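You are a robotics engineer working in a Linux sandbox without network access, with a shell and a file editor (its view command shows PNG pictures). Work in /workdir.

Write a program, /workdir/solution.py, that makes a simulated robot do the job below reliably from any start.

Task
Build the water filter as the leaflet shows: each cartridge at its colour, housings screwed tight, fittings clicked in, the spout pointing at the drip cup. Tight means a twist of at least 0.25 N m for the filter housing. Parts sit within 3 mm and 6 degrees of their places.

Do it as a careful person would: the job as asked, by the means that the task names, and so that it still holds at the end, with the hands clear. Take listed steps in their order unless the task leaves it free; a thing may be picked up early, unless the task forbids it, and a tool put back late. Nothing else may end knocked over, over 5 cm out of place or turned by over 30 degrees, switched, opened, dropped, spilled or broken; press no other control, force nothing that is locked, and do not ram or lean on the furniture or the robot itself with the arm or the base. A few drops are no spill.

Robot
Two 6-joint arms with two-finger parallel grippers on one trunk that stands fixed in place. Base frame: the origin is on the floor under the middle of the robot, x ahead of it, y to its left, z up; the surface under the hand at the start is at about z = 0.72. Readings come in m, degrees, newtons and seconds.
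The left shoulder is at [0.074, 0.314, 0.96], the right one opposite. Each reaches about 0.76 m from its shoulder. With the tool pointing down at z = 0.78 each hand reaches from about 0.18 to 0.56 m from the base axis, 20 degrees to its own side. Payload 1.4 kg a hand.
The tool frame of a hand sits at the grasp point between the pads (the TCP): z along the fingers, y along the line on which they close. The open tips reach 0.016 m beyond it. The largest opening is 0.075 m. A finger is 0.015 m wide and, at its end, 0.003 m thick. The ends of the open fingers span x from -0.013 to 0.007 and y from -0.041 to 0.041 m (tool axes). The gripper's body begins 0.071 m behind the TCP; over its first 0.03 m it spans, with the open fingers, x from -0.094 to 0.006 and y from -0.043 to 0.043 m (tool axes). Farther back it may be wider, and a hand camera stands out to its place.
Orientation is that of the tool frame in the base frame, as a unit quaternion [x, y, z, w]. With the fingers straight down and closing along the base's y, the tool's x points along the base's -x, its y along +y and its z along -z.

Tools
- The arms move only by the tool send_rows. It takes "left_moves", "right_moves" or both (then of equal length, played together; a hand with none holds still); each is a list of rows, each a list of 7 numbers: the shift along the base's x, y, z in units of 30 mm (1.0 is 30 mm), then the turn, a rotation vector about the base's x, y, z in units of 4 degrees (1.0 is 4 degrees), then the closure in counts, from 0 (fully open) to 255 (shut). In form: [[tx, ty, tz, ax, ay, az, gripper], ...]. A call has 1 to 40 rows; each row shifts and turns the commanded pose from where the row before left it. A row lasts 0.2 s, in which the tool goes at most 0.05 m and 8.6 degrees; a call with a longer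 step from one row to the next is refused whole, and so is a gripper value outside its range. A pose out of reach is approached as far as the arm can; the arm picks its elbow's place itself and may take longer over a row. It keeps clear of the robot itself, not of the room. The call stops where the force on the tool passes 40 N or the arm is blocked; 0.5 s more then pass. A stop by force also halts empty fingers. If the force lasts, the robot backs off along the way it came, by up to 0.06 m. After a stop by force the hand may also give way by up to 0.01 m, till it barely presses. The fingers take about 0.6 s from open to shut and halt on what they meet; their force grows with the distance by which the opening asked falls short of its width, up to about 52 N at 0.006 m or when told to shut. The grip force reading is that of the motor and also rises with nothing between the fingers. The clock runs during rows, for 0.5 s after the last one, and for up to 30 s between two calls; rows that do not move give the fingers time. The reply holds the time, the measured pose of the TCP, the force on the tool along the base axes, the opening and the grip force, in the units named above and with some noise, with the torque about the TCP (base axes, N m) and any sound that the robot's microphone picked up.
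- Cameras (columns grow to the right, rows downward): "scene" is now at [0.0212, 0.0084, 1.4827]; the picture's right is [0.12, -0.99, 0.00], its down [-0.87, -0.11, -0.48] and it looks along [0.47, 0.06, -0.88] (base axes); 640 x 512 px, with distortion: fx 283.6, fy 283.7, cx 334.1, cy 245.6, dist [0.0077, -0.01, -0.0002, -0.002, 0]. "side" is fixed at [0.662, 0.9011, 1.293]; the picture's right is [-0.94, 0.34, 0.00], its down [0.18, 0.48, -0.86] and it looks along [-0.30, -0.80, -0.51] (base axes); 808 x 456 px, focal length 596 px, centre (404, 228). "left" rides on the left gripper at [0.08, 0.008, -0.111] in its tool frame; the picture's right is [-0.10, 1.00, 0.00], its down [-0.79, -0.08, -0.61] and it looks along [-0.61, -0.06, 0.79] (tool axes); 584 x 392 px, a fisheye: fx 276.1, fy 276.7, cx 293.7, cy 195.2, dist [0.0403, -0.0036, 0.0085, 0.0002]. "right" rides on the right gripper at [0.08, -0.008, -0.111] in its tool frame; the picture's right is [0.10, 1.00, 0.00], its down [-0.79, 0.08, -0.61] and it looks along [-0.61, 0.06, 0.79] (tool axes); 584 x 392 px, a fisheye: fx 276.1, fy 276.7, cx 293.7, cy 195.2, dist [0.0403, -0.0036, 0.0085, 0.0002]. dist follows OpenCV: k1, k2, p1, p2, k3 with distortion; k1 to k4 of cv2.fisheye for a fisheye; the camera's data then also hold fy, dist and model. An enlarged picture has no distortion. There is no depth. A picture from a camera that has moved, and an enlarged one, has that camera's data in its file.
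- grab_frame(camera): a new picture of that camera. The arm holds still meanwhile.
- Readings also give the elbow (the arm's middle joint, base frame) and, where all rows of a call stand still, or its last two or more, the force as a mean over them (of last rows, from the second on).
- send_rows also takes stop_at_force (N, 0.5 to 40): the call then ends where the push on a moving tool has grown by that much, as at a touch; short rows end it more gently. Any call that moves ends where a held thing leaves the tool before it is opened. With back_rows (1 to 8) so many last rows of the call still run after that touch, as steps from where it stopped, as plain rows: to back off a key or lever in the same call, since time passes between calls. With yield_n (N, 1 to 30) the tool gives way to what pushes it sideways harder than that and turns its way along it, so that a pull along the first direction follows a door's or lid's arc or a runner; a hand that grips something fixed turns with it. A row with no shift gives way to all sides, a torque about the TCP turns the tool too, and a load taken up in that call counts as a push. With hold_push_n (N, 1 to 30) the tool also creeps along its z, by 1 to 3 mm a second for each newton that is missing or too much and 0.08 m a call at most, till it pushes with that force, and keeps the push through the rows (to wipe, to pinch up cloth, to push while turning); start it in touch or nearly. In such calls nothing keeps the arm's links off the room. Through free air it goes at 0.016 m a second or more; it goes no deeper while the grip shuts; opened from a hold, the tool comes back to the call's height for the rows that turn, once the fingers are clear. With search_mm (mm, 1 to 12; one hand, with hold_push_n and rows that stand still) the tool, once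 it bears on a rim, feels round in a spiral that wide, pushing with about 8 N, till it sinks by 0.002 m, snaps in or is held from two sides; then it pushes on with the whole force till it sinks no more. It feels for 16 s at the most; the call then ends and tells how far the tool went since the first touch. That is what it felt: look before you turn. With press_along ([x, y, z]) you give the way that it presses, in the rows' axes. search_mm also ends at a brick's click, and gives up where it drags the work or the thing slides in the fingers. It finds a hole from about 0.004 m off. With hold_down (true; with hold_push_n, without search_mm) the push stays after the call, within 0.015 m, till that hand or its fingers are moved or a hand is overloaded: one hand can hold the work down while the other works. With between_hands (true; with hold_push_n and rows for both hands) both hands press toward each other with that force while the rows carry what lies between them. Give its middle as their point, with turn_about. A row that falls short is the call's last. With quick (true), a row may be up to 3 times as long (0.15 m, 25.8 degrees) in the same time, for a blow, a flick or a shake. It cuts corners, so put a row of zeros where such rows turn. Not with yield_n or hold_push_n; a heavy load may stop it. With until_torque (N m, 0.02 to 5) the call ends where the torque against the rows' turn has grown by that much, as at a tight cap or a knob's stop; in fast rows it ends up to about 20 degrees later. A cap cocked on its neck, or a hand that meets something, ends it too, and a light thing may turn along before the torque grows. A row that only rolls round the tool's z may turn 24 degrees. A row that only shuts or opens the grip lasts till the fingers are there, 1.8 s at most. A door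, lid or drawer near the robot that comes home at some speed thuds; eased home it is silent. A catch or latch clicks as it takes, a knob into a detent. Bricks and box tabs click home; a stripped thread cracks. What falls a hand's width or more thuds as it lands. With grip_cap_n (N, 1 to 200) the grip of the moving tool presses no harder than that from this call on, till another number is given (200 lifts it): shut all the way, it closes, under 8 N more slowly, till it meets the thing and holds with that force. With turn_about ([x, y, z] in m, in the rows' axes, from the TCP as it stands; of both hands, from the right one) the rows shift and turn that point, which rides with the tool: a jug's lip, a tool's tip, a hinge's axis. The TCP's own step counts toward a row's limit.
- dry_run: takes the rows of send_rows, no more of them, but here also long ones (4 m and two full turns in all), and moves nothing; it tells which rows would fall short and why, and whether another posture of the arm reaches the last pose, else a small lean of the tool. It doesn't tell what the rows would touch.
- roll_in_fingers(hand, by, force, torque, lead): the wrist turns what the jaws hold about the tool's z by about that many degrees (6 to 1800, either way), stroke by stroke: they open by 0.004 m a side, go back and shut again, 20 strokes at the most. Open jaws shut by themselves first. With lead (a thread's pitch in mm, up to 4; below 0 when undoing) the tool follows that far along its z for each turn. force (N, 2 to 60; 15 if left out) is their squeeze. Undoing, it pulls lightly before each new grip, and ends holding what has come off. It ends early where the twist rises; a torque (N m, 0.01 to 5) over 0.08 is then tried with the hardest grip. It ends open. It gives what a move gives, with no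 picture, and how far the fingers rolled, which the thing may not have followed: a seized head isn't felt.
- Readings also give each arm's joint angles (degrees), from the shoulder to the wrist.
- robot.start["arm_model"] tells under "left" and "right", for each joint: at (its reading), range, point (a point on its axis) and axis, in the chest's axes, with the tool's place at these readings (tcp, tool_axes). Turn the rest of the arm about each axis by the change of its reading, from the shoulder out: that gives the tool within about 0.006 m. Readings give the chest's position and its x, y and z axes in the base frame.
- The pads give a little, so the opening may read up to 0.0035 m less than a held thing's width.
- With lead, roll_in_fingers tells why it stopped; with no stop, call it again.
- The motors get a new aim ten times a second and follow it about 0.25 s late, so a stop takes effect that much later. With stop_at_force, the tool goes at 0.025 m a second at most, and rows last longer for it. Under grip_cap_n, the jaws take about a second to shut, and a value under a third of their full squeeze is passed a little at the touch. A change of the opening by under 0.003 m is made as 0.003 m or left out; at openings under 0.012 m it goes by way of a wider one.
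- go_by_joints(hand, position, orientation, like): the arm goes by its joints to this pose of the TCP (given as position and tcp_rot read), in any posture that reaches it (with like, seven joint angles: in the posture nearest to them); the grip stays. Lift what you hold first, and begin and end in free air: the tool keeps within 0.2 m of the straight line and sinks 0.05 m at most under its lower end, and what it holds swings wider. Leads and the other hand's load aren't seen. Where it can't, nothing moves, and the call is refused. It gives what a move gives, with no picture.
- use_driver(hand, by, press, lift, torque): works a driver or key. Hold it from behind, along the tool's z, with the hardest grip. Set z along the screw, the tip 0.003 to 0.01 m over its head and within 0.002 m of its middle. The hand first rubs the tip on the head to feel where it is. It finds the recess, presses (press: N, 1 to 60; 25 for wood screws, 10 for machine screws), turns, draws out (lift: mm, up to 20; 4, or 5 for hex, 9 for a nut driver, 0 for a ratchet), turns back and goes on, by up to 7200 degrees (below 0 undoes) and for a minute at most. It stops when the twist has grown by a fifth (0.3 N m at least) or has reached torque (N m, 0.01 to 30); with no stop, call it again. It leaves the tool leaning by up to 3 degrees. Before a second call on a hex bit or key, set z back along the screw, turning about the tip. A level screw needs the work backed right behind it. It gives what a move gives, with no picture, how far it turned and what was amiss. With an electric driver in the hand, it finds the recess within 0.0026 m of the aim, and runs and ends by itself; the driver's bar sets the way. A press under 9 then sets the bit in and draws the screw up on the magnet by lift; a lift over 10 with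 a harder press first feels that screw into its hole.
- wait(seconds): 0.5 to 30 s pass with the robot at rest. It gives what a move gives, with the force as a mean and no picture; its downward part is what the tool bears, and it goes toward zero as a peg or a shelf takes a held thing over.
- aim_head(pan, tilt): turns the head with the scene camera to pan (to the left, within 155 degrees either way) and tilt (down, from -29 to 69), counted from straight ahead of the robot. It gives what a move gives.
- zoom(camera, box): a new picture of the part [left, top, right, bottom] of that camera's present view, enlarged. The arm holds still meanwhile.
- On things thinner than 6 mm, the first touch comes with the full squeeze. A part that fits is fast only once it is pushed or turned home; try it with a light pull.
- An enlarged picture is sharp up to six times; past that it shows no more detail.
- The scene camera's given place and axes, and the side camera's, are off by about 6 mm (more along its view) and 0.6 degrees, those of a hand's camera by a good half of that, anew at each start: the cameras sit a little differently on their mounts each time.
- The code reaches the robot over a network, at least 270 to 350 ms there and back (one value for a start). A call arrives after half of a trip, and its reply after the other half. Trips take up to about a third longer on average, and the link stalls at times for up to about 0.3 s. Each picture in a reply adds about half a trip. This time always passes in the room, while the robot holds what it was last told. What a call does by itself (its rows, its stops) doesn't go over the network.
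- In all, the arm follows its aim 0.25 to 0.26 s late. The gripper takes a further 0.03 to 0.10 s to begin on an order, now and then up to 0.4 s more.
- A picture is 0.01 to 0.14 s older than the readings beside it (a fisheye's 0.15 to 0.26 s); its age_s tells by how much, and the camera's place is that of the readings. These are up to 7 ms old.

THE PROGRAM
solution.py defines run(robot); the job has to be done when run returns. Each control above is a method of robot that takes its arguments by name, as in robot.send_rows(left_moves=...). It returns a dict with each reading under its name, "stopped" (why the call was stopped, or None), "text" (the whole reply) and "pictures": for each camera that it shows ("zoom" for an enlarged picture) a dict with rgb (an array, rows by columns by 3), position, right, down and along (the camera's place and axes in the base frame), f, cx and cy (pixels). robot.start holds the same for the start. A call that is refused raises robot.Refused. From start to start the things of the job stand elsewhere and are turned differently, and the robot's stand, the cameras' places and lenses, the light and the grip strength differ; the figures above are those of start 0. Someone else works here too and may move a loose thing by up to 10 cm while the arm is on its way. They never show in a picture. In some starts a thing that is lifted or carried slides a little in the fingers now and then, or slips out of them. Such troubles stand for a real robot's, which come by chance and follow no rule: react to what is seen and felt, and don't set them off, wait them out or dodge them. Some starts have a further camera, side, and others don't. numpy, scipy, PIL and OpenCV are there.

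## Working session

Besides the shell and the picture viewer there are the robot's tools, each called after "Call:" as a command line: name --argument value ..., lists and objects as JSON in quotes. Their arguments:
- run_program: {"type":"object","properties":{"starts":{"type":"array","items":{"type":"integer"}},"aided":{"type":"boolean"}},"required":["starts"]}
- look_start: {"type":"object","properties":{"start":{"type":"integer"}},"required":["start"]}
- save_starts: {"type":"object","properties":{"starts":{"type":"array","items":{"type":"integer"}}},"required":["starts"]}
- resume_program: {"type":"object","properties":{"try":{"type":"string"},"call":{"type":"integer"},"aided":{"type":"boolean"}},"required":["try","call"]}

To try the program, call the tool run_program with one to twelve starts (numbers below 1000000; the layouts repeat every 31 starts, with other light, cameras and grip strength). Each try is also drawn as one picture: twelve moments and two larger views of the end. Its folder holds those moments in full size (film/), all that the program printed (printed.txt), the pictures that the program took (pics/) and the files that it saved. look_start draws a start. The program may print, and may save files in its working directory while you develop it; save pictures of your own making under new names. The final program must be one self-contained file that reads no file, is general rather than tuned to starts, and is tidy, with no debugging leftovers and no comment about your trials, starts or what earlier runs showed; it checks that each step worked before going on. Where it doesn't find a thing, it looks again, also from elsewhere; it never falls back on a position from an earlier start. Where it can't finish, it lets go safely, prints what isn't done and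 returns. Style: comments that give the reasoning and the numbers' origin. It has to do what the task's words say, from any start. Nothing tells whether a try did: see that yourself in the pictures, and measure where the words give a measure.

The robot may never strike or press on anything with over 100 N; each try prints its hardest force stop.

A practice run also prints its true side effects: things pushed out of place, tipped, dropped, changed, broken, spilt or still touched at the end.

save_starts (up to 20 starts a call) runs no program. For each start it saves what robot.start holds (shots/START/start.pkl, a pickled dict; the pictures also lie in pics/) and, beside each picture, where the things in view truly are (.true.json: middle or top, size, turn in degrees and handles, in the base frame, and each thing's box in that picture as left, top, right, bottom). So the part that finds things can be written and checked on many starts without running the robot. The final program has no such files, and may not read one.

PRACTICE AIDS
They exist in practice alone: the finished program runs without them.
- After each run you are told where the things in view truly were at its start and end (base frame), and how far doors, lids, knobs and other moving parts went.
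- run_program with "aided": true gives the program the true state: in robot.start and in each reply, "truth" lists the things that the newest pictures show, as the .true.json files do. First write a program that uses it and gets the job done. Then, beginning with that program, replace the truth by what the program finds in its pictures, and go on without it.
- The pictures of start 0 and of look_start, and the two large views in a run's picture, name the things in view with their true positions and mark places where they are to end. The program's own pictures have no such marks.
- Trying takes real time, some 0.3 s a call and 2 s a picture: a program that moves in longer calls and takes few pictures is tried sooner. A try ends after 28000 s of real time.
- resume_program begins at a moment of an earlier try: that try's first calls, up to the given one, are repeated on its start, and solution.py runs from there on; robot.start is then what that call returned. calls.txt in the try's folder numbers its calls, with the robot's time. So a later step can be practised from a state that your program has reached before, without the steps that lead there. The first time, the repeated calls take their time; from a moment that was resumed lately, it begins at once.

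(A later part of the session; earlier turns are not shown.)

Call:
run_program --starts '[311,313,315,318,321,323,324,335]'

```text
start 311: the program ran to its end; ended at 1754 s after 747 calls; force stops 0; side effects: none; picture: runs/054_start311/film.png
truly, at the start (base frame, m): water filter base middle [0.418, 0.067, 0.75], turned -96.0 degrees; seal ring middle [0.215, 0.198, 0.734], turned -92.0 degrees; sediment cartridge middle [0.262, 0.275, 0.777], turned -156.0 degrees; spacer disc middle [0.254, -0.339, 0.725], turned 115.0 degrees; seal ring middle [0.212, 0.11, 0.734], turned -92.0 degrees; carbon cartridge middle [0.425, 0.289, 0.777], turned -6.0 degrees; spacer disc middle [0.517, -0.28, 0.725], turned -169.0 degrees; seal ring middle [0.21, 0.022, 0.734], turned -92.0 degrees; ceramic cartridge middle [0.605, 0.36, 0.777], turned -22.0 degrees; spacer disc middle [0.26, -0.259, 0.725], turned -177.0 degrees; drip cup middle [0.263, -0.082, 0.73], turned -63.0 degrees; drip grid middle [0.332, 0.346, 0.733], turned 8.0 degrees; filter housing middle [0.276, 0.451, 0.748], turned 134.0 degrees; filter housing middle [0.5, 0.264, 0.785], turned -84.0 degrees; filter housing middle [0.479, 0.426, 0.748], turned 38.0 degrees; inlet nipple middle [0.493, -0.258, 0.73], turned -42.0 degrees
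truly, at the end (base frame, m): water filter base middle [0.417, 0.068, 0.75], turned -96.0 degrees; seal ring middle [0.455, 0.153, 0.758], turned 136.0 degrees; sediment cartridge middle [0.456, 0.152, 0.813], turned 119.0 degrees; spacer disc middle [0.457, 0.153, 0.866], turned -98.0 degrees; seal ring middle [0.447, 0.064, 0.758], turned -169.0 degrees; carbon cartridge middle [0.447, 0.065, 0.813], turned -41.0 degrees; spacer disc middle [0.438, -0.023, 0.866], turned -154.0 degrees; seal ring middle [0.439, -0.022, 0.758], turned -148.0 degrees; ceramic cartridge middle [0.438, -0.023, 0.813], turned -77.0 degrees; spacer disc middle [0.447, 0.065, 0.866], turned 31.0 degrees; drip cup middle [0.372, 0.111, 0.744], turned 84.0 degrees; drip grid middle [0.373, 0.111, 0.751], turned 84.0 degrees; filter housing middle [0.447, 0.065, 0.825], turned 160.0 degrees; filter housing middle [0.438, -0.023, 0.825], turned -116.0 degrees; filter housing middle [0.456, 0.152, 0.825], turned 97.0 degrees; inlet nipple middle [0.379, 0.184, 0.764], turned 169.0 degrees
The water filter is built.

start 313: the program ran to its end; ended at 1808 s after 756 calls; force stops 0; side effects: none; picture: runs/054_start313/film.png
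truly, at the start (base frame, m): water filter base middle [0.414, 0.078, 0.75], turned -88.0 degrees; seal ring middle [0.277, 0.137, 0.734], turned -93.0 degrees; sediment cartridge middle [0.216, 0.225, 0.777], turned -150.0 degrees; spacer disc middle [0.27, -0.328, 0.725], turned -170.0 degrees; seal ring middle [0.273, 0.049, 0.734], turned -93.0 degrees; carbon cartridge middle [0.381, 0.27, 0.777], turned -85.0 degrees; spacer disc middle [0.482, -0.107, 0.725], turned 1.0 degrees; seal ring middle [0.268, -0.039, 0.734], turned -93.0 degrees; ceramic cartridge middle [0.466, 0.266, 0.777], turned -45.0 degrees; spacer disc middle [0.499, -0.314, 0.725], turned -93.0 degrees; drip cup middle [0.232, -0.133, 0.73], turned -86.0 degrees; drip grid middle [0.251, 0.347, 0.733], turned 177.0 degrees; filter housing middle [0.276, 0.451, 0.748], turned 171.0 degrees; filter housing middle [0.417, 0.376, 0.748], turned -81.0 degrees; filter housing middle [0.556, 0.358, 0.748], turned -108.0 degrees; inlet nipple middle [0.345, -0.134, 0.73], turned 48.0 degrees
truly, at the end (base frame, m): water filter base middle [0.414, 0.078, 0.75], turned -88.0 degrees; seal ring middle [0.441, 0.167, 0.758], turned 160.0 degrees; sediment cartridge middle [0.441, 0.167, 0.813], turned 113.0 degrees; spacer disc middle [0.444, 0.079, 0.866], turned -41.0 degrees; seal ring middle [0.448, -0.009, 0.758], turned 122.0 degrees; carbon cartridge middle [0.444, 0.079, 0.813], turned -144.0 degrees; spacer disc middle [0.447, -0.009, 0.866], turned -64.0 degrees; seal ring middle [0.444, 0.08, 0.758], turned -9.0 degrees; ceramic cartridge middle [0.447, -0.009, 0.813], turned -132.0 degrees; spacer disc middle [0.441, 0.167, 0.866], turned 49.0 degrees; drip cup middle [0.362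, 0.113, 0.744], turned 92.0 degrees; drip grid middle [0.362, 0.112, 0.751], turned 92.0 degrees; filter housing middle [0.447, -0.009, 0.825], turned 177.0 degrees; filter housing middle [0.444, 0.079, 0.825], turned -137.0 degrees; filter housing middle [0.441, 0.167, 0.825], turned 105.0 degrees; inlet nipple middle [0.36, 0.188, 0.764], turned 144.0 degrees
The water filter is built.

start 315: the program ran to its end; ended at 1667 s after 744 calls; force stops 0; side effects: none; picture: runs/054_start315/film.png
truly, at the start (base frame, m): water filter base middle [0.46, 0.01, 0.75], turned -90.0 degrees; seal ring middle [0.329, 0.106, 0.734], turned -93.0 degrees; sediment cartridge middle [0.426, 0.222, 0.777], turned 94.0 degrees; spacer disc middle [0.274, -0.305, 0.725], turned 110.0 degrees; seal ring middle [0.324, 0.018, 0.734], turned -93.0 degrees; carbon cartridge middle [0.499, 0.2, 0.777], turned 163.0 degrees; spacer disc middle [0.438, -0.182, 0.725], turned -57.0 degrees; seal ring middle [0.319, -0.07, 0.734], turned -93.0 degrees; ceramic cartridge middle [0.636, 0.279, 0.777], turned -122.0 degrees; spacer disc middle [0.541, -0.198, 0.725], turned -84.0 degrees; drip cup middle [0.303, -0.179, 0.73], turned -92.0 degrees; drip grid middle [0.28, 0.233, 0.733], turned -120.0 degrees; filter housing middle [0.322, 0.329, 0.748], turned 5.0 degrees; filter housing middle [0.531, 0.407, 0.748], turned -175.0 degrees; filter housing middle [0.511, 0.325, 0.785], turned -84.0 degrees; inlet nipple middle [0.375, -0.159, 0.73], turned 47.0 degrees
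truly, at the end (base frame, m): water filter base middle [0.458, 0.01, 0.75], turned -91.0 degrees; seal ring middle [0.488, 0.097, 0.758], turned 128.0 degrees; sediment cartridge middle [0.489, 0.097, 0.813], turned 53.0 degrees; spacer disc middle [0.488, 0.008, 0.866], turned -132.0 degrees; seal ring middle [0.488, 0.009, 0.758], turned 126.0 degrees; carbon cartridge middle [0.488, 0.009, 0.813], turned 115.0 degrees; spacer disc middle [0.486, -0.079, 0.866], turned 97.0 degrees; seal ring middle [0.488, -0.079, 0.758], turned 31.0 degrees; ceramic cartridge middle [0.486, -0.079, 0.813], turned -121.0 degrees; spacer disc middle [0.489, 0.097, 0.866], turned -142.0 degrees; drip cup middle [0.409, 0.046, 0.744], turned -91.0 degrees; drip grid middle [0.409, 0.045, 0.751], turned -91.0 degrees; filter housing middle [0.487, -0.079, 0.825], turned -178.0 degrees; filter housing middle [0.489, 0.097, 0.825], turned 122.0 degrees; filter housing middle [0.488, 0.009, 0.825], turned -73.0 degrees; inlet nipple middle [0.409, 0.122, 0.764], turned -167.0 degrees
The water filter is built.

start 318: the program ran to its end; ended at 1736 s after 742 calls; force stops 0; side effects: none; picture: runs/054_start318/film.png
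truly, at the start (base frame, m): water filter base middle [0.436, 0.059, 0.75], turned -88.0 degrees; seal ring middle [0.268, 0.142, 0.734], turned -88.0 degrees; sediment cartridge middle [0.36, 0.269, 0.777], turned -107.0 degrees; spacer disc middle [0.382, -0.148, 0.725], turned -72.0 degrees; seal ring middle [0.271, 0.054, 0.734], turned -88.0 degrees; carbon cartridge middle [0.429, 0.239, 0.777], turned -93.0 degrees; spacer disc middle [0.304, -0.27, 0.725], turned 22.0 degrees; seal ring middle [0.274, -0.034, 0.734], turned -88.0 degrees; ceramic cartridge middle [0.511, 0.26, 0.777], turned -93.0 degrees; spacer disc middle [0.434, -0.341, 0.725], turned 92.0 degrees; drip cup middle [0.27, -0.133, 0.73], turned -79.0 degrees; drip grid middle [0.277, 0.326, 0.733], turned 176.0 degrees; filter housing middle [0.298, 0.434, 0.748], turned 124.0 degrees; filter housing middle [0.432, 0.404, 0.748], turned -94.0 degrees; filter housing middle [0.547, 0.396, 0.748], turned 69.0 degrees; inlet nipple middle [0.332, -0.034, 0.73], turned 157.0 degrees
truly, at the end (base frame, m): water filter base middle [0.436, 0.059, 0.75], turned -88.0 degrees; seal ring middle [0.462, 0.148, 0.758], turned 164.0 degrees; sediment cartridge middle [0.462, 0.149, 0.813], turned -175.0 degrees; spacer disc middle [0.469, -0.028, 0.866], turned -8.0 degrees; seal ring middle [0.469, -0.028, 0.758], turned 110.0 degrees; carbon cartridge middle [0.465, 0.061, 0.813], turned -129.0 degrees; spacer disc middle [0.466, 0.061, 0.866], turned 137.0 degrees; seal ring middle [0.466, 0.06, 0.758], turned -28.0 degrees; ceramic cartridge middle [0.469, -0.028, 0.813], turned -61.0 degrees; spacer disc middle [0.462, 0.149, 0.866], turned 132.0 degrees; drip cup middle [0.385, 0.094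, 0.744], turned -88.0 degrees; drip grid middle [0.385, 0.093, 0.751], turned 92.0 degrees; filter housing middle [0.469, -0.027, 0.825], turned 166.0 degrees; filter housing middle [0.466, 0.061, 0.825], turned 176.0 degrees; filter housing middle [0.463, 0.148, 0.825], turned 126.0 degrees; inlet nipple middle [0.382, 0.17, 0.764], turned -120.0 degrees
The water filter is built.

start 321: the program ran to its end; ended at 1861 s after 783 calls; force stops 0; side effects: none; picture: runs/054_start321/film.png
truly, at the start (base frame, m): water filter base middle [0.463, 0.017, 0.75], turned -90.0 degrees; seal ring middle [0.321, 0.141, 0.734], turned -99.0 degrees; sediment cartridge middle [0.394, 0.23, 0.777], turned -38.0 degrees; spacer disc middle [0.405, -0.195, 0.725], turned -79.0 degrees; seal ring middle [0.306, 0.054, 0.734], turned -99.0 degrees; carbon cartridge middle [0.514, 0.249, 0.777], turned 21.0 degrees; spacer disc middle [0.508, -0.215, 0.725], turned -167.0 degrees; seal ring middle [0.292, -0.033, 0.734], turned -99.0 degrees; ceramic cartridge middle [0.584, 0.264, 0.777], turned 152.0 degrees; spacer disc middle [0.561, -0.304, 0.725], turned 168.0 degrees; drip cup middle [0.307, -0.162, 0.73], turned -92.0 degrees; drip grid middle [0.305, 0.255, 0.733], turned 178.0 degrees; filter housing middle [0.334, 0.381, 0.748], turned -158.0 degrees; filter housing middle [0.479, 0.38, 0.748], turned -130.0 degrees; filter housing middle [0.628, 0.362, 0.748], turned -40.0 degrees; inlet nipple middle [0.517, -0.303, 0.732], turned -120.0 degrees
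truly, at the end (base frame, m): water filter base middle [0.463, 0.018, 0.75], turned -90.0 degrees; seal ring middle [0.492, 0.106, 0.758], turned 157.0 degrees; sediment cartridge middle [0.493, 0.106, 0.813], turned -78.0 degrees; spacer disc middle [0.493, -0.07, 0.866], turned 75.0 degrees; seal ring middle [0.494, 0.018, 0.758], turned -160.0 degrees; carbon cartridge middle [0.492, 0.018, 0.813], turned 1.0 degrees; spacer disc middle [0.493, 0.018, 0.866], turned -98.0 degrees; seal ring middle [0.493, -0.07, 0.758], turned -152.0 degrees; ceramic cartridge middle [0.493, -0.071, 0.813], turned -177.0 degrees; spacer disc middle [0.492, 0.106, 0.866], turned 170.0 degrees; drip cup middle [0.413, 0.055, 0.744], turned -90.0 degrees; drip grid middle [0.414, 0.054, 0.751], turned -90.0 degrees; filter housing middle [0.493, -0.07, 0.825], turned -178.0 degrees; filter housing middle [0.493, 0.018, 0.825], turned 165.0 degrees; filter housing middle [0.493, 0.106, 0.825], turned 103.0 degrees; inlet nipple middle [0.413, 0.13, 0.764], turned -167.0 degrees
The water filter is built.

start 323: the program ran to its end; ended at 1851 s after 792 calls; force stops 0; side effects: none; picture: runs/054_start323/film.png
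truly, at the start (base frame, m): water filter base middle [0.413, -0.031, 0.75], turned -82.0 degrees; seal ring middle [0.218, 0.054, 0.734], turned -80.0 degrees; sediment cartridge middle [0.321, 0.212, 0.777], turned 31.0 degrees; spacer disc middle [0.202, -0.355, 0.725], turned 9.0 degrees; seal ring middle [0.233, -0.033, 0.734], turned -80.0 degrees; carbon cartridge middle [0.462, 0.227, 0.777], turned 70.0 degrees; spacer disc middle [0.503, -0.458, 0.725], turned -56.0 degrees; seal ring middle [0.249, -0.119, 0.734], turned -80.0 degrees; ceramic cartridge middle [0.583, 0.242, 0.777], turned 74.0 degrees; spacer disc middle [0.523, -0.31, 0.725], turned -86.0 degrees; drip cup middle [0.216, -0.218, 0.73], turned 6.0 degrees; drip grid middle [0.227, 0.182, 0.733], turned 84.0 degrees; filter housing middle [0.27, 0.309, 0.748], turned 163.0 degrees; filter housing middle [0.397, 0.339, 0.748], turned 33.0 degrees; filter housing middle [0.529, 0.342, 0.748], turned 152.0 degrees; inlet nipple middle [0.329, -0.198, 0.73], turned 171.0 degrees
truly, at the end (base frame, m): water filter base middle [0.413, -0.031, 0.75], turned -82.0 degrees; seal ring middle [0.443, -0.026, 0.758], turned 28.0 degrees; sediment cartridge middle [0.43, 0.061, 0.813], turned -21.0 degrees; spacer disc middle [0.454, -0.114, 0.866], turned -58.0 degrees; seal ring middle [0.43, 0.061, 0.758], turned 67.0 degrees; carbon cartridge middle [0.442, -0.027, 0.813], turned -30.0 degrees; spacer disc middle [0.443, -0.027, 0.866], turned 87.0 degrees; seal ring middle [0.455, -0.115, 0.758], turned 37.0 degrees; ceramic cartridge middle [0.454, -0.114, 0.813], turned -18.0 degrees; spacer disc middle [0.43, 0.061, 0.866], turned -94.0 degrees; drip cup middle [0.358, -0.002,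 0.744], turned 98.0 degrees; drip grid middle [0.359, -0.002, 0.751], turned -82.0 degrees; filter housing middle [0.442, -0.027, 0.825], turned 37.0 degrees; filter housing middle [0.454, -0.114, 0.825], turned -178.0 degrees; filter housing middle [0.43, 0.06, 0.825], turned -168.0 degrees; inlet nipple middle [0.348, 0.073, 0.764], turned 73.0 degrees
The water filter is built.

start 324: the program ran to its end; ended at 1856 s after 781 calls; force stops 1, the hardest at 40 N; side effects: none; picture: runs/054_start324/film.png
truly, at the start (base frame, m): water filter base middle [0.419, 0.07, 0.75], turned -93.0 degrees; seal ring middle [0.263, 0.152, 0.734], turned -89.0 degrees; sediment cartridge middle [0.279, 0.241, 0.777], turned -175.0 degrees; spacer disc middle [0.344, -0.345, 0.725], turned -50.0 degrees; seal ring middle [0.264, 0.064, 0.734], turned -89.0 degrees; carbon cartridge middle [0.341, 0.279, 0.777], turned -73.0 degrees; spacer disc middle [0.529, -0.249, 0.725], turned -142.0 degrees; seal ring middle [0.266, -0.024, 0.734], turned -89.0 degrees; ceramic cartridge middle [0.469, 0.254, 0.777], turned 18.0 degrees; spacer disc middle [0.338, -0.13, 0.725], turned -103.0 degrees; drip cup middle [0.225, -0.121, 0.73], turned -86.0 degrees; drip grid middle [0.225, 0.353, 0.733], turned -77.0 degrees; filter housing middle [0.321, 0.357, 0.785], turned -80.0 degrees; filter housing middle [0.438, 0.385, 0.748], turned 45.0 degrees; filter housing middle [0.652, 0.349, 0.748], turned -154.0 degrees; inlet nipple middle [0.249, -0.228, 0.73], turned 152.0 degrees
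truly, at the end (base frame, m): water filter base middle [0.418, 0.071, 0.75], turned -93.0 degrees; seal ring middle [0.452, 0.157, 0.758], turned 147.0 degrees; sediment cartridge middle [0.453, 0.157, 0.813], turned 115.0 degrees; spacer disc middle [0.448, 0.069, 0.866], turned 50.0 degrees; seal ring middle [0.444, -0.019, 0.758], turned 117.0 degrees; carbon cartridge middle [0.448, 0.069, 0.813], turned -167.0 degrees; spacer disc middle [0.453, 0.157, 0.866], turned -45.0 degrees; seal ring middle [0.448, 0.068, 0.758], turned 4.0 degrees; ceramic cartridge middle [0.443, -0.019, 0.813], turned -15.0 degrees; spacer disc middle [0.443, -0.019, 0.866], turned -66.0 degrees; drip cup middle [0.371, 0.109, 0.744], turned 87.0 degrees; drip grid middle [0.371, 0.108, 0.751], turned 87.0 degrees; filter housing middle [0.448, 0.069, 0.825], turned -149.0 degrees; filter housing middle [0.444, -0.019, 0.825], turned 172.0 degrees; filter housing middle [0.453, 0.157, 0.825], turned 95.0 degrees; inlet nipple middle [0.374, 0.185, 0.764], turned -173.0 degrees
The water filter is built.

start 335: the program ran to its end; ended at 1761 s after 759 calls; force stops 0; side effects: none; picture: runs/054_start335/film.png
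truly, at the start (base frame, m): water filter base middle [0.477, -0.008, 0.75], turned -90.0 degrees; seal ring middle [0.307, 0.109, 0.734], turned -80.0 degrees; sediment cartridge middle [0.34, 0.2, 0.777], turned 96.0 degrees; spacer disc middle [0.271, -0.391, 0.725], turned 123.0 degrees; seal ring middle [0.322, 0.022, 0.734], turned -80.0 degrees; carbon cartridge middle [0.399, 0.231, 0.777], turned -13.0 degrees; spacer disc middle [0.563, -0.236, 0.725], turned -2.0 degrees; seal ring middle [0.337, -0.065, 0.734], turned -80.0 degrees; ceramic cartridge middle [0.534, 0.199, 0.777], turned 161.0 degrees; spacer disc middle [0.478, -0.368, 0.725], turned 163.0 degrees; drip cup middle [0.261, -0.182, 0.73], turned -141.0 degrees; drip grid middle [0.273, 0.281, 0.733], turned -87.0 degrees; filter housing middle [0.352, 0.337, 0.785], turned -86.0 degrees; filter housing middle [0.442, 0.339, 0.748], turned -55.0 degrees; filter housing middle [0.606, 0.343, 0.748], turned -69.0 degrees; inlet nipple middle [0.228, 0.015, 0.73], turned -62.0 degrees
truly, at the end (base frame, m): water filter base middle [0.477, -0.008, 0.75], turned -90.0 degrees; seal ring middle [0.506, 0.08, 0.758], turned 141.0 degrees; sediment cartridge middle [0.507, 0.079, 0.813], turned 86.0 degrees; spacer disc middle [0.506, -0.097, 0.866], turned 33.0 degrees; seal ring middle [0.506, -0.096, 0.758], turned 30.0 degrees; carbon cartridge middle [0.507, -0.009, 0.813], turned -61.0 degrees; spacer disc middle [0.506, 0.079, 0.866], turned -54.0 degrees; seal ring middle [0.508, -0.008, 0.758], turned -158.0 degrees; ceramic cartridge middle [0.506, -0.097, 0.813], turned 91.0 degrees; spacer disc middle [0.507, -0.009, 0.866], turned 170.0 degrees; drip cup middle [0.427,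 0.029, 0.744], turned -90.0 degrees; drip grid middle [0.428, 0.029, 0.751], turned -90.0 degrees; filter housing middle [0.507, -0.008, 0.825], turned -151.0 degrees; filter housing middle [0.507, 0.08, 0.825], turned 53.0 degrees; filter housing middle [0.506, -0.096, 0.825], turned 162.0 degrees; inlet nipple middle [0.427, 0.104, 0.764], turned -171.0 degrees
The water filter is built.
```

```bash
cd /workdir; cp solution.py /tmp/final_054.py; ls runs/054_start311 ; ls runs/054_start311/pics | tail -4; cat > dev/last.py <<'E'
import sys,glob;sys.path[:0]=['/workdir/dev']
from PIL import Image,ImageDraw
rs=sorted(glob.glob('/workdir/runs/%s_start*'%sys.argv[1]))
W=440;im=Image.new('RGB',(4*W,W*((len(rs)+3)//4)))
for i,r in enumerate(rs):
    f=sorted(glob.glob(r+'/pics/*zoom.png'),key=lambda f:int(f.split('/')[-1].split('_')[0]))[-1]
    a=Image.open(f).convert('RGB').resize((W,W));ImageDraw.Draw(a).text((4,4),r[-8:]+' '+f.split('/')[-1],fill='yellow');im.paste(a,(i%4*W,i//4*W))
im.save('/workdir/pics/last.png')
E
python3 dev/last.py 054
```

```text
calls.txt
film
film.png
pics
printed.txt
solution.py
802_zoom.json
802_zoom.png
809_zoom.json
809_zoom.png
```

View /workdir/pics/last.png

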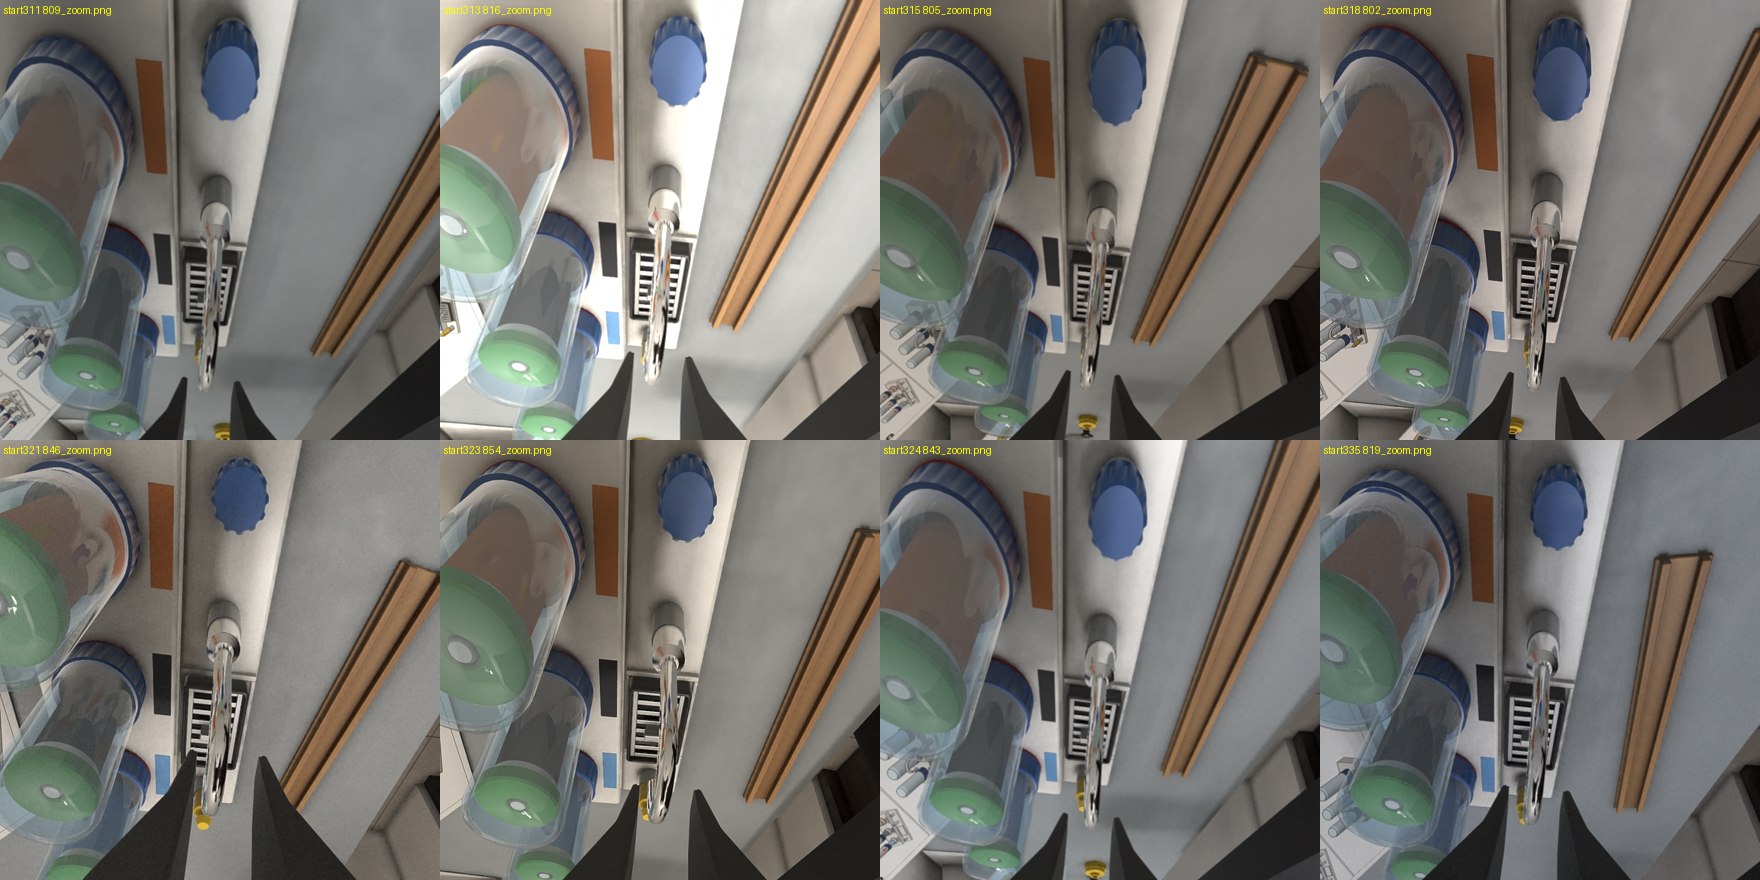

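Call:
run_program --starts '[336,339,310,334,326,340,314,322]'

```text
start 336: the program ran to its end; ended at 2054 s after 895 calls; force stops 0; side effects: none; picture: runs/055_start336/film.png
truly, at the start (base frame, m): water filter base middle [0.443, 0.01, 0.75], turned -91.0 degrees; seal ring middle [0.271, 0.11, 0.734], turned -90.0 degrees; sediment cartridge middle [0.335, 0.224, 0.777], turned 180.0 degrees; spacer disc middle [0.518, -0.198, 0.725], turned -82.0 degrees; seal ring middle [0.271, 0.022, 0.734], turned -90.0 degrees; carbon cartridge middle [0.475, 0.208, 0.777], turned -107.0 degrees; spacer disc middle [0.603, -0.369, 0.725], turned 83.0 degrees; seal ring middle [0.27, -0.066, 0.734], turned -90.0 degrees; ceramic cartridge middle [0.548, 0.215, 0.777], turned -1.0 degrees; spacer disc middle [0.613, -0.296, 0.725], turned -109.0 degrees; drip cup middle [0.272, -0.185, 0.73], turned -90.0 degrees; drip grid middle [0.303, 0.339, 0.733], turned -167.0 degrees; filter housing middle [0.411, 0.399, 0.748], turned -20.0 degrees; filter housing middle [0.426, 0.295, 0.785], turned -111.0 degrees; filter housing middle [0.57, 0.376, 0.748], turned 103.0 degrees; inlet nipple middle [0.323, -0.385, 0.73], turned 114.0 degrees
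truly, at the end (base frame, m): water filter base middle [0.443, 0.01, 0.75], turned -91.0 degrees; seal ring middle [0.471, -0.078, 0.758], turned 50.0 degrees; sediment cartridge middle [0.475, 0.097, 0.813], turned 120.0 degrees; spacer disc middle [0.471, -0.079, 0.866], turned -36.0 degrees; seal ring middle [0.475, 0.097, 0.758], turned 165.0 degrees; carbon cartridge middle [0.473, 0.009, 0.813], turned -134.0 degrees; spacer disc middle [0.475, 0.098, 0.866], turned 120.0 degrees; seal ring middle [0.474, 0.009, 0.758], turned 39.0 degrees; ceramic cartridge middle [0.471, -0.079, 0.813], turned 17.0 degrees; spacer disc middle [0.473, 0.01, 0.866], turned -99.0 degrees; drip cup middle [0.394, 0.049, 0.744], turned 89.0 degrees; drip grid middle [0.394, 0.049, 0.751], turned 88.0 degrees; filter housing middle [0.471, -0.079, 0.825], turned -177.0 degrees; filter housing middle [0.473, 0.009, 0.825], turned -168.0 degrees; filter housing middle [0.475, 0.097, 0.825], turned 92.0 degrees; inlet nipple middle [0.396, 0.123, 0.764], turned 171.0 degrees
The water filter is built.

start 339: the program ran to its end; ended at 2152 s after 949 calls; force stops 0; side effects: none; picture: runs/055_start339/film.png
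truly, at the start (base frame, m): water filter base middle [0.491, 0.032, 0.75], turned -92.0 degrees; seal ring middle [0.305, 0.12, 0.734], turned -101.0 degrees; sediment cartridge middle [0.288, 0.197, 0.777], turned -102.0 degrees; spacer disc middle [0.586, -0.399, 0.725], turned -90.0 degrees; seal ring middle [0.288, 0.033, 0.734], turned -101.0 degrees; carbon cartridge middle [0.474, 0.235, 0.777], turned 83.0 degrees; spacer disc middle [0.358, -0.42, 0.725], turned -37.0 degrees; seal ring middle [0.271, -0.053, 0.734], turned -101.0 degrees; ceramic cartridge middle [0.54, 0.248, 0.777], turned 58.0 degrees; spacer disc middle [0.542, -0.175, 0.725], turned -127.0 degrees; drip cup middle [0.309, -0.154, 0.73], turned 77.0 degrees; drip grid middle [0.365, 0.397, 0.733], turned -60.0 degrees; filter housing middle [0.317, 0.303, 0.785], turned -103.0 degrees; filter housing middle [0.443, 0.305, 0.785], turned -90.0 degrees; filter housing middle [0.528, 0.358, 0.748], turned 42.0 degrees; inlet nipple middle [0.299, -0.374, 0.73], turned 153.0 degrees
truly, at the end (base frame, m): water filter base middle [0.491, 0.032, 0.75], turned -92.0 degrees; seal ring middle [0.524, 0.119, 0.758], turned 146.0 degrees; sediment cartridge middle [0.524, 0.119, 0.813], turned -164.0 degrees; spacer disc middle [0.523, 0.119, 0.866], turned -40.0 degrees; seal ring middle [0.518, -0.057, 0.758], turned 56.0 degrees; carbon cartridge middle [0.521, 0.031, 0.813], turned 51.0 degrees; spacer disc middle [0.517, -0.056, 0.866], turned 41.0 degrees; seal ring middle [0.52, 0.031, 0.758], turned -23.0 degrees; ceramic cartridge middle [0.518, -0.057, 0.813], turned 96.0 degrees; spacer disc middle [0.521, 0.031, 0.866], turned 174.0 degrees; drip cup middle [0.443, 0.071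, 0.744], turned 88.0 degrees; drip grid middle [0.444, 0.07, 0.751], turned -92.0 degrees; filter housing middle [0.521, 0.031, 0.825], turned -170.0 degrees; filter housing middle [0.518, -0.057, 0.825], turned -168.0 degrees; filter housing middle [0.524, 0.119, 0.825], turned -135.0 degrees; inlet nipple middle [0.445, 0.146, 0.764], turned -149.0 degrees
The water filter is built.

start 310: the program ran to its end; ended at 1932 s after 819 calls; force stops 1, the hardest at 40 N; side effects: none; picture: runs/055_start310/film.png
truly, at the start (base frame, m): water filter base middle [0.483, 0.079, 0.75], turned -94.0 degrees; seal ring middle [0.312, 0.158, 0.734], turned -81.0 degrees; sediment cartridge middle [0.304, 0.233, 0.777], turned 176.0 degrees; spacer disc middle [0.322, -0.364, 0.725], turned -51.0 degrees; seal ring middle [0.326, 0.071, 0.734], turned -81.0 degrees; carbon cartridge middle [0.484, 0.269, 0.777], turned -87.0 degrees; spacer disc middle [0.408, -0.328, 0.725], turned 30.0 degrees; seal ring middle [0.339, -0.015, 0.734], turned -81.0 degrees; ceramic cartridge middle [0.578, 0.317, 0.777], turned 89.0 degrees; spacer disc middle [0.502, -0.12, 0.725], turned 43.0 degrees; drip cup middle [0.264, -0.138, 0.73], turned -113.0 degrees; drip grid middle [0.282, 0.417, 0.733], turned 81.0 degrees; filter housing middle [0.355, 0.361, 0.785], turned -84.0 degrees; filter housing middle [0.463, 0.343, 0.785], turned -71.0 degrees; filter housing middle [0.663, 0.407, 0.748], turned -4.0 degrees; inlet nipple middle [0.606, -0.161, 0.73], turned 82.0 degrees
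truly, at the end (base frame, m): water filter base middle [0.481, 0.079, 0.75], turned -95.0 degrees; seal ring middle [0.505, -0.011, 0.758], turned -4.0 degrees; sediment cartridge middle [0.518, 0.164, 0.813], turned 122.0 degrees; spacer disc middle [0.511, 0.076, 0.866], turned 75.0 degrees; seal ring middle [0.512, 0.076, 0.758], turned 134.0 degrees; carbon cartridge middle [0.511, 0.076, 0.813], turned -141.0 degrees; spacer disc middle [0.504, -0.012, 0.866], turned 102.0 degrees; seal ring middle [0.519, 0.165, 0.758], turned 154.0 degrees; ceramic cartridge middle [0.504, -0.011, 0.813], turned 84.0 degrees; spacer disc middle [0.518, 0.164, 0.866], turned 91.0 degrees; drip cup middle [0.435, 0.12, 0.744], turned 85.0 degrees; drip grid middle [0.436, 0.119, 0.751], turned -94.0 degrees; filter housing middle [0.511, 0.076, 0.825], turned -159.0 degrees; filter housing middle [0.504, -0.011, 0.825], turned -151.0 degrees; filter housing middle [0.519, 0.164, 0.825], turned 112.0 degrees; inlet nipple middle [0.441, 0.195, 0.764], turned 151.0 degrees
The water filter is built.

start 334: the program ran to its end; ended at 1803 s after 775 calls; force stops 0; side effects: none; picture: runs/055_start334/film.png
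truly, at the start (base frame, m): water filter base middle [0.494, 0.014, 0.75], turned -92.0 degrees; seal ring middle [0.29, 0.152, 0.734], turned -87.0 degrees; sediment cartridge middle [0.367, 0.236, 0.777], turned -39.0 degrees; spacer disc middle [0.358, -0.134, 0.725], turned -97.0 degrees; seal ring middle [0.294, 0.064, 0.734], turned -87.0 degrees; carbon cartridge middle [0.433, 0.234, 0.777], turned -86.0 degrees; spacer disc middle [0.447, -0.406, 0.725], turned 109.0 degrees; seal ring middle [0.298, -0.024, 0.734], turned -87.0 degrees; ceramic cartridge middle [0.527, 0.197, 0.777], turned -95.0 degrees; spacer disc middle [0.61, -0.256, 0.725], turned 8.0 degrees; drip cup middle [0.28, -0.182, 0.73], turned -97.0 degrees; drip grid middle [0.453, 0.394, 0.733], turned -71.0 degrees; filter housing middle [0.326, 0.335, 0.748], turned 2.0 degrees; filter housing middle [0.443, 0.305, 0.785], turned -90.0 degrees; filter housing middle [0.6, 0.316, 0.748], turned 108.0 degrees; inlet nipple middle [0.515, -0.214, 0.73], turned -120.0 degrees
truly, at the end (base frame, m): water filter base middle [0.493, 0.015, 0.75], turned -92.0 degrees; seal ring middle [0.524, 0.014, 0.758], turned -7.0 degrees; sediment cartridge middle [0.526, 0.102, 0.813], turned -108.0 degrees; spacer disc middle [0.525, 0.102, 0.866], turned -20.0 degrees; seal ring middle [0.525, 0.102, 0.758], turned 137.0 degrees; carbon cartridge middle [0.523, 0.014, 0.813], turned -157.0 degrees; spacer disc middle [0.52, -0.074, 0.866], turned 145.0 degrees; seal ring middle [0.521, -0.074, 0.758], turned 50.0 degrees; ceramic cartridge middle [0.52, -0.074, 0.813], turned -168.0 degrees; spacer disc middle [0.523, 0.014, 0.866], turned -29.0 degrees; drip cup middle [0.444, 0.053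, 0.744], turned -91.0 degrees; drip grid middle [0.444, 0.052, 0.751], turned -91.0 degrees; filter housing middle [0.525, 0.102, 0.825], turned 110.0 degrees; filter housing middle [0.523, 0.014, 0.825], turned -149.0 degrees; filter housing middle [0.521, -0.074, 0.825], turned -178.0 degrees; inlet nipple middle [0.446, 0.128, 0.764], turned -114.0 degrees
The water filter is built.

start 326: the program ran to its end; ended at 1772 s after 737 calls; force stops 0; side effects: none; picture: runs/055_start326/film.png
truly, at the start (base frame, m): water filter base middle [0.456, 0.07, 0.75], turned 76.0 degrees; seal ring middle [0.291, 0.156, 0.734], turned -98.0 degrees; sediment cartridge middle [0.36, 0.262, 0.777], turned -94.0 degrees; spacer disc middle [0.515, -0.164, 0.725], turned -152.0 degrees; seal ring middle [0.28, 0.068, 0.734], turned -98.0 degrees; carbon cartridge middle [0.449, 0.288, 0.777], turned 149.0 degrees; spacer disc middle [0.358, -0.343, 0.725], turned -116.0 degrees; seal ring middle [0.268, -0.019, 0.734], turned -98.0 degrees; ceramic cartridge middle [0.66, 0.32, 0.777], turned 15.0 degrees; spacer disc middle [0.273, -0.293, 0.725], turned -92.0 degrees; drip cup middle [0.303, -0.147, 0.73], turned -108.0 degrees; drip grid middle [0.277, 0.293, 0.733], turned -91.0 degrees; filter housing middle [0.359, 0.374, 0.748], turned 94.0 degrees; filter housing middle [0.529, 0.32, 0.785], turned -88.0 degrees; filter housing middle [0.52, 0.433, 0.748], turned 28.0 degrees; inlet nipple middle [0.543, -0.235, 0.73], turned 79.0 degrees
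truly, at the end (base frame, m): water filter base middle [0.456, 0.07, 0.75], turned 76.0 degrees; seal ring middle [0.404, -0.007, 0.758], turned 76.0 degrees; sediment cartridge middle [0.405, -0.008, 0.813], turned -158.0 degrees; spacer disc middle [0.447, 0.163, 0.866], turned 176.0 degrees; seal ring middle [0.448, 0.163, 0.758], turned 166.0 degrees; carbon cartridge middle [0.427, 0.078, 0.813], turned 116.0 degrees; spacer disc middle [0.426, 0.078, 0.866], turned 17.0 degrees; seal ring middle [0.427, 0.078, 0.758], turned -142.0 degrees; ceramic cartridge middle [0.448, 0.163, 0.813], turned 1.0 degrees; spacer disc middle [0.405, -0.008, 0.866], turned 87.0 degrees; drip cup middle [0.496, 0.021, 0.744], turned -104.0 degrees; drip grid middle [0.497, 0.021, 0.751], turned -104.0 degrees; filter housing middle [0.405, -0.008, 0.825], turned -176.0 degrees; filter housing middle [0.427, 0.078, 0.825], turned -78.0 degrees; filter housing middle [0.448, 0.163, 0.825], turned 103.0 degrees; inlet nipple middle [0.477, -0.051, 0.764], turned -127.0 degrees
The water filter is built.

start 340: the program ran to its end; ended at 1755 s after 744 calls; force stops 0; side effects: none; picture: runs/055_start340/film.png
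truly, at the start (base frame, m): water filter base middle [0.404, 0.041, 0.75], turned -86.0 degrees; seal ring middle [0.256, 0.094, 0.734], turned -86.0 degrees; sediment cartridge middle [0.358, 0.251, 0.777], turned 97.0 degrees; spacer disc middle [0.214, -0.301, 0.725], turned -81.0 degrees; seal ring middle [0.262, 0.006, 0.734], turned -86.0 degrees; carbon cartridge middle [0.422, 0.298, 0.777], turned 65.0 degrees; spacer disc middle [0.619, -0.206, 0.725], turned 122.0 degrees; seal ring middle [0.268, -0.081, 0.734], turned -86.0 degrees; ceramic cartridge middle [0.643, 0.33, 0.777], turned -64.0 degrees; spacer disc middle [0.334, -0.33, 0.725], turned 123.0 degrees; drip cup middle [0.25, -0.165, 0.73], turned -172.0 degrees; drip grid middle [0.337, 0.325, 0.733], turned 98.0 degrees; filter housing middle [0.235, 0.39, 0.748], turned -106.0 degrees; filter housing middle [0.388, 0.42, 0.748], turned 12.0 degrees; filter housing middle [0.528, 0.388, 0.748], turned 136.0 degrees; inlet nipple middle [0.418, -0.308, 0.73], turned -110.0 degrees
truly, at the end (base frame, m): water filter base middle [0.404, 0.041, 0.75], turned -86.0 degrees; seal ring middle [0.428, 0.13, 0.758], turned -19.0 degrees; sediment cartridge middle [0.428, 0.131, 0.813], turned 63.0 degrees; spacer disc middle [0.441, -0.045, 0.866], turned -155.0 degrees; seal ring middle [0.44, -0.044, 0.758], turned -34.0 degrees; carbon cartridge middle [0.434, 0.043, 0.813], turned 63.0 degrees; spacer disc middle [0.434, 0.043, 0.866], turned 105.0 degrees; seal ring middle [0.435, 0.043, 0.758], turned -85.0 degrees; ceramic cartridge middle [0.44, -0.045, 0.813], turned -71.0 degrees; spacer disc middle [0.427, 0.131, 0.866], turned -144.0 degrees; drip cup middle [0.351, 0.073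, 0.744], turned -86.0 degrees; drip grid middle [0.352, 0.072, 0.751], turned -86.0 degrees; filter housing middle [0.428, 0.131, 0.825], turned 119.0 degrees; filter housing middle [0.44, -0.045, 0.825], turned 175.0 degrees; filter housing middle [0.434, 0.043, 0.825], turned -172.0 degrees; inlet nipple middle [0.346, 0.149, 0.764], turned 80.0 degrees
The water filter is built.

start 314: the program ran to its end; ended at 1763 s after 773 calls; force stops 0; side effects: none; picture: runs/055_start314/film.png
truly, at the start (base frame, m): water filter base middle [0.41, 0.01, 0.75], turned -90.0 degrees; seal ring middle [0.244, 0.123, 0.734], turned -98.0 degrees; sediment cartridge middle [0.24, 0.203, 0.777], turned 28.0 degrees; spacer disc middle [0.357, -0.406, 0.725], turned -82.0 degrees; seal ring middle [0.232, 0.036, 0.734], turned -98.0 degrees; carbon cartridge middle [0.329, 0.195, 0.777], turned 0.0 degrees; spacer disc middle [0.389, -0.177, 0.725], turned -83.0 degrees; seal ring middle [0.219, -0.051, 0.734], turned -98.0 degrees; ceramic cartridge middle [0.477, 0.219, 0.777], turned 54.0 degrees; spacer disc middle [0.534, -0.349, 0.725], turned 39.0 degrees; drip cup middle [0.248, -0.178, 0.73], turned -88.0 degrees; drip grid middle [0.424, 0.375, 0.733], turned 84.0 degrees; filter housing middle [0.312, 0.31, 0.785], turned -78.0 degrees; filter housing middle [0.395, 0.292, 0.785], turned -94.0 degrees; filter housing middle [0.608, 0.324, 0.748], turned 27.0 degrees; inlet nipple middle [0.412, -0.231, 0.73], turned 111.0 degrees
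truly, at the end (base frame, m): water filter base middle [0.41, 0.01, 0.75], turned -90.0 degrees; seal ring middle [0.439, 0.098, 0.758], turned 145.0 degrees; sediment cartridge middle [0.44, 0.098, 0.813], turned -72.0 degrees; spacer disc middle [0.44, 0.01, 0.866], turned 53.0 degrees; seal ring middle [0.44, -0.077, 0.758], turned -152.0 degrees; carbon cartridge middle [0.44, 0.01, 0.813], turned -70.0 degrees; spacer disc middle [0.44, -0.078, 0.866], turned 73.0 degrees; seal ring middle [0.44, 0.011, 0.758], turned -138.0 degrees; ceramic cartridge middle [0.439, -0.078, 0.813], turned 4.0 degrees; spacer disc middle [0.44, 0.099, 0.866], turned 77.0 degrees; drip cup middle [0.36, 0.047, 0.744], turned 91.0 degrees; drip grid middle [0.36, 0.046, 0.751], turned 90.0 degrees; filter housing middle [0.44, -0.078, 0.825], turned -159.0 degrees; filter housing middle [0.44, 0.01, 0.825], turned -150.0 degrees; filter housing middle [0.44, 0.098, 0.825], turned 113.0 degrees; inlet nipple middle [0.36, 0.122, 0.764], turned -22.0 degrees
The water filter is built.

start 322: the program ran to its end; ended at 1540 s after 684 calls; force stops 1, the hardest at 40 N; side effects: none; picture: runs/055_start322/film.png
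truly, at the start (base frame, m): water filter base middle [0.487, -0.012, 0.75], turned 92.0 degrees; seal ring middle [0.282, 0.09, 0.734], turned -93.0 degrees; sediment cartridge middle [0.354, 0.269, 0.777], turned 175.0 degrees; spacer disc middle [0.358, -0.035, 0.725], turned -81.0 degrees; seal ring middle [0.277, 0.003, 0.734], turned -93.0 degrees; carbon cartridge middle [0.376, 0.194, 0.777], turned -165.0 degrees; spacer disc middle [0.656, -0.336, 0.725], turned 103.0 degrees; seal ring middle [0.272, -0.085, 0.734], turned -93.0 degrees; ceramic cartridge middle [0.48, 0.184, 0.777], turned -3.0 degrees; spacer disc middle [0.47, -0.223, 0.725], turned 120.0 degrees; drip cup middle [0.324, -0.189, 0.73], turned 173.0 degrees; drip grid middle [0.277, 0.205, 0.733], turned -121.0 degrees; filter housing middle [0.302, 0.391, 0.748], turned 99.0 degrees; filter housing middle [0.443, 0.305, 0.785], turned -90.0 degrees; filter housing middle [0.535, 0.308, 0.748], turned 11.0 degrees; inlet nipple middle [0.452, -0.38, 0.73], turned 158.0 degrees
truly, at the end (base frame, m): water filter base middle [0.487, -0.012, 0.75], turned 92.0 degrees; seal ring middle [0.458, -0.013, 0.758], turned -20.0 degrees; sediment cartridge middle [0.46, -0.101, 0.813], turned 118.0 degrees; spacer disc middle [0.456, -0.012, 0.866], turned -81.0 degrees; seal ring middle [0.453, 0.075, 0.758], turned -172.0 degrees; carbon cartridge middle [0.457, -0.013, 0.813], turned 156.0 degrees; spacer disc middle [0.459, -0.101, 0.866], turned 130.0 degrees; seal ring middle [0.461, -0.101, 0.758], turned -161.0 degrees; ceramic cartridge middle [0.454, 0.075, 0.813], turned -21.0 degrees; spacer disc middle [0.453, 0.076, 0.866], turned -151.0 degrees; drip cup middle [0.539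, -0.048, 0.744], turned -89.0 degrees; drip grid middle [0.508, 0.22, 0.733], turned -31.0 degrees; filter housing middle [0.46, -0.101, 0.825], turned 169.0 degrees; filter housing middle [0.457, -0.013, 0.825], turned -64.0 degrees; filter housing middle [0.454, 0.075, 0.825], turned 85.0 degrees; inlet nipple middle [0.452, -0.38, 0.73], turned 158.0 degrees
Stopped: it can't be put there with this grip
Not done: drip grid, knob, inlet nipple, spout
```

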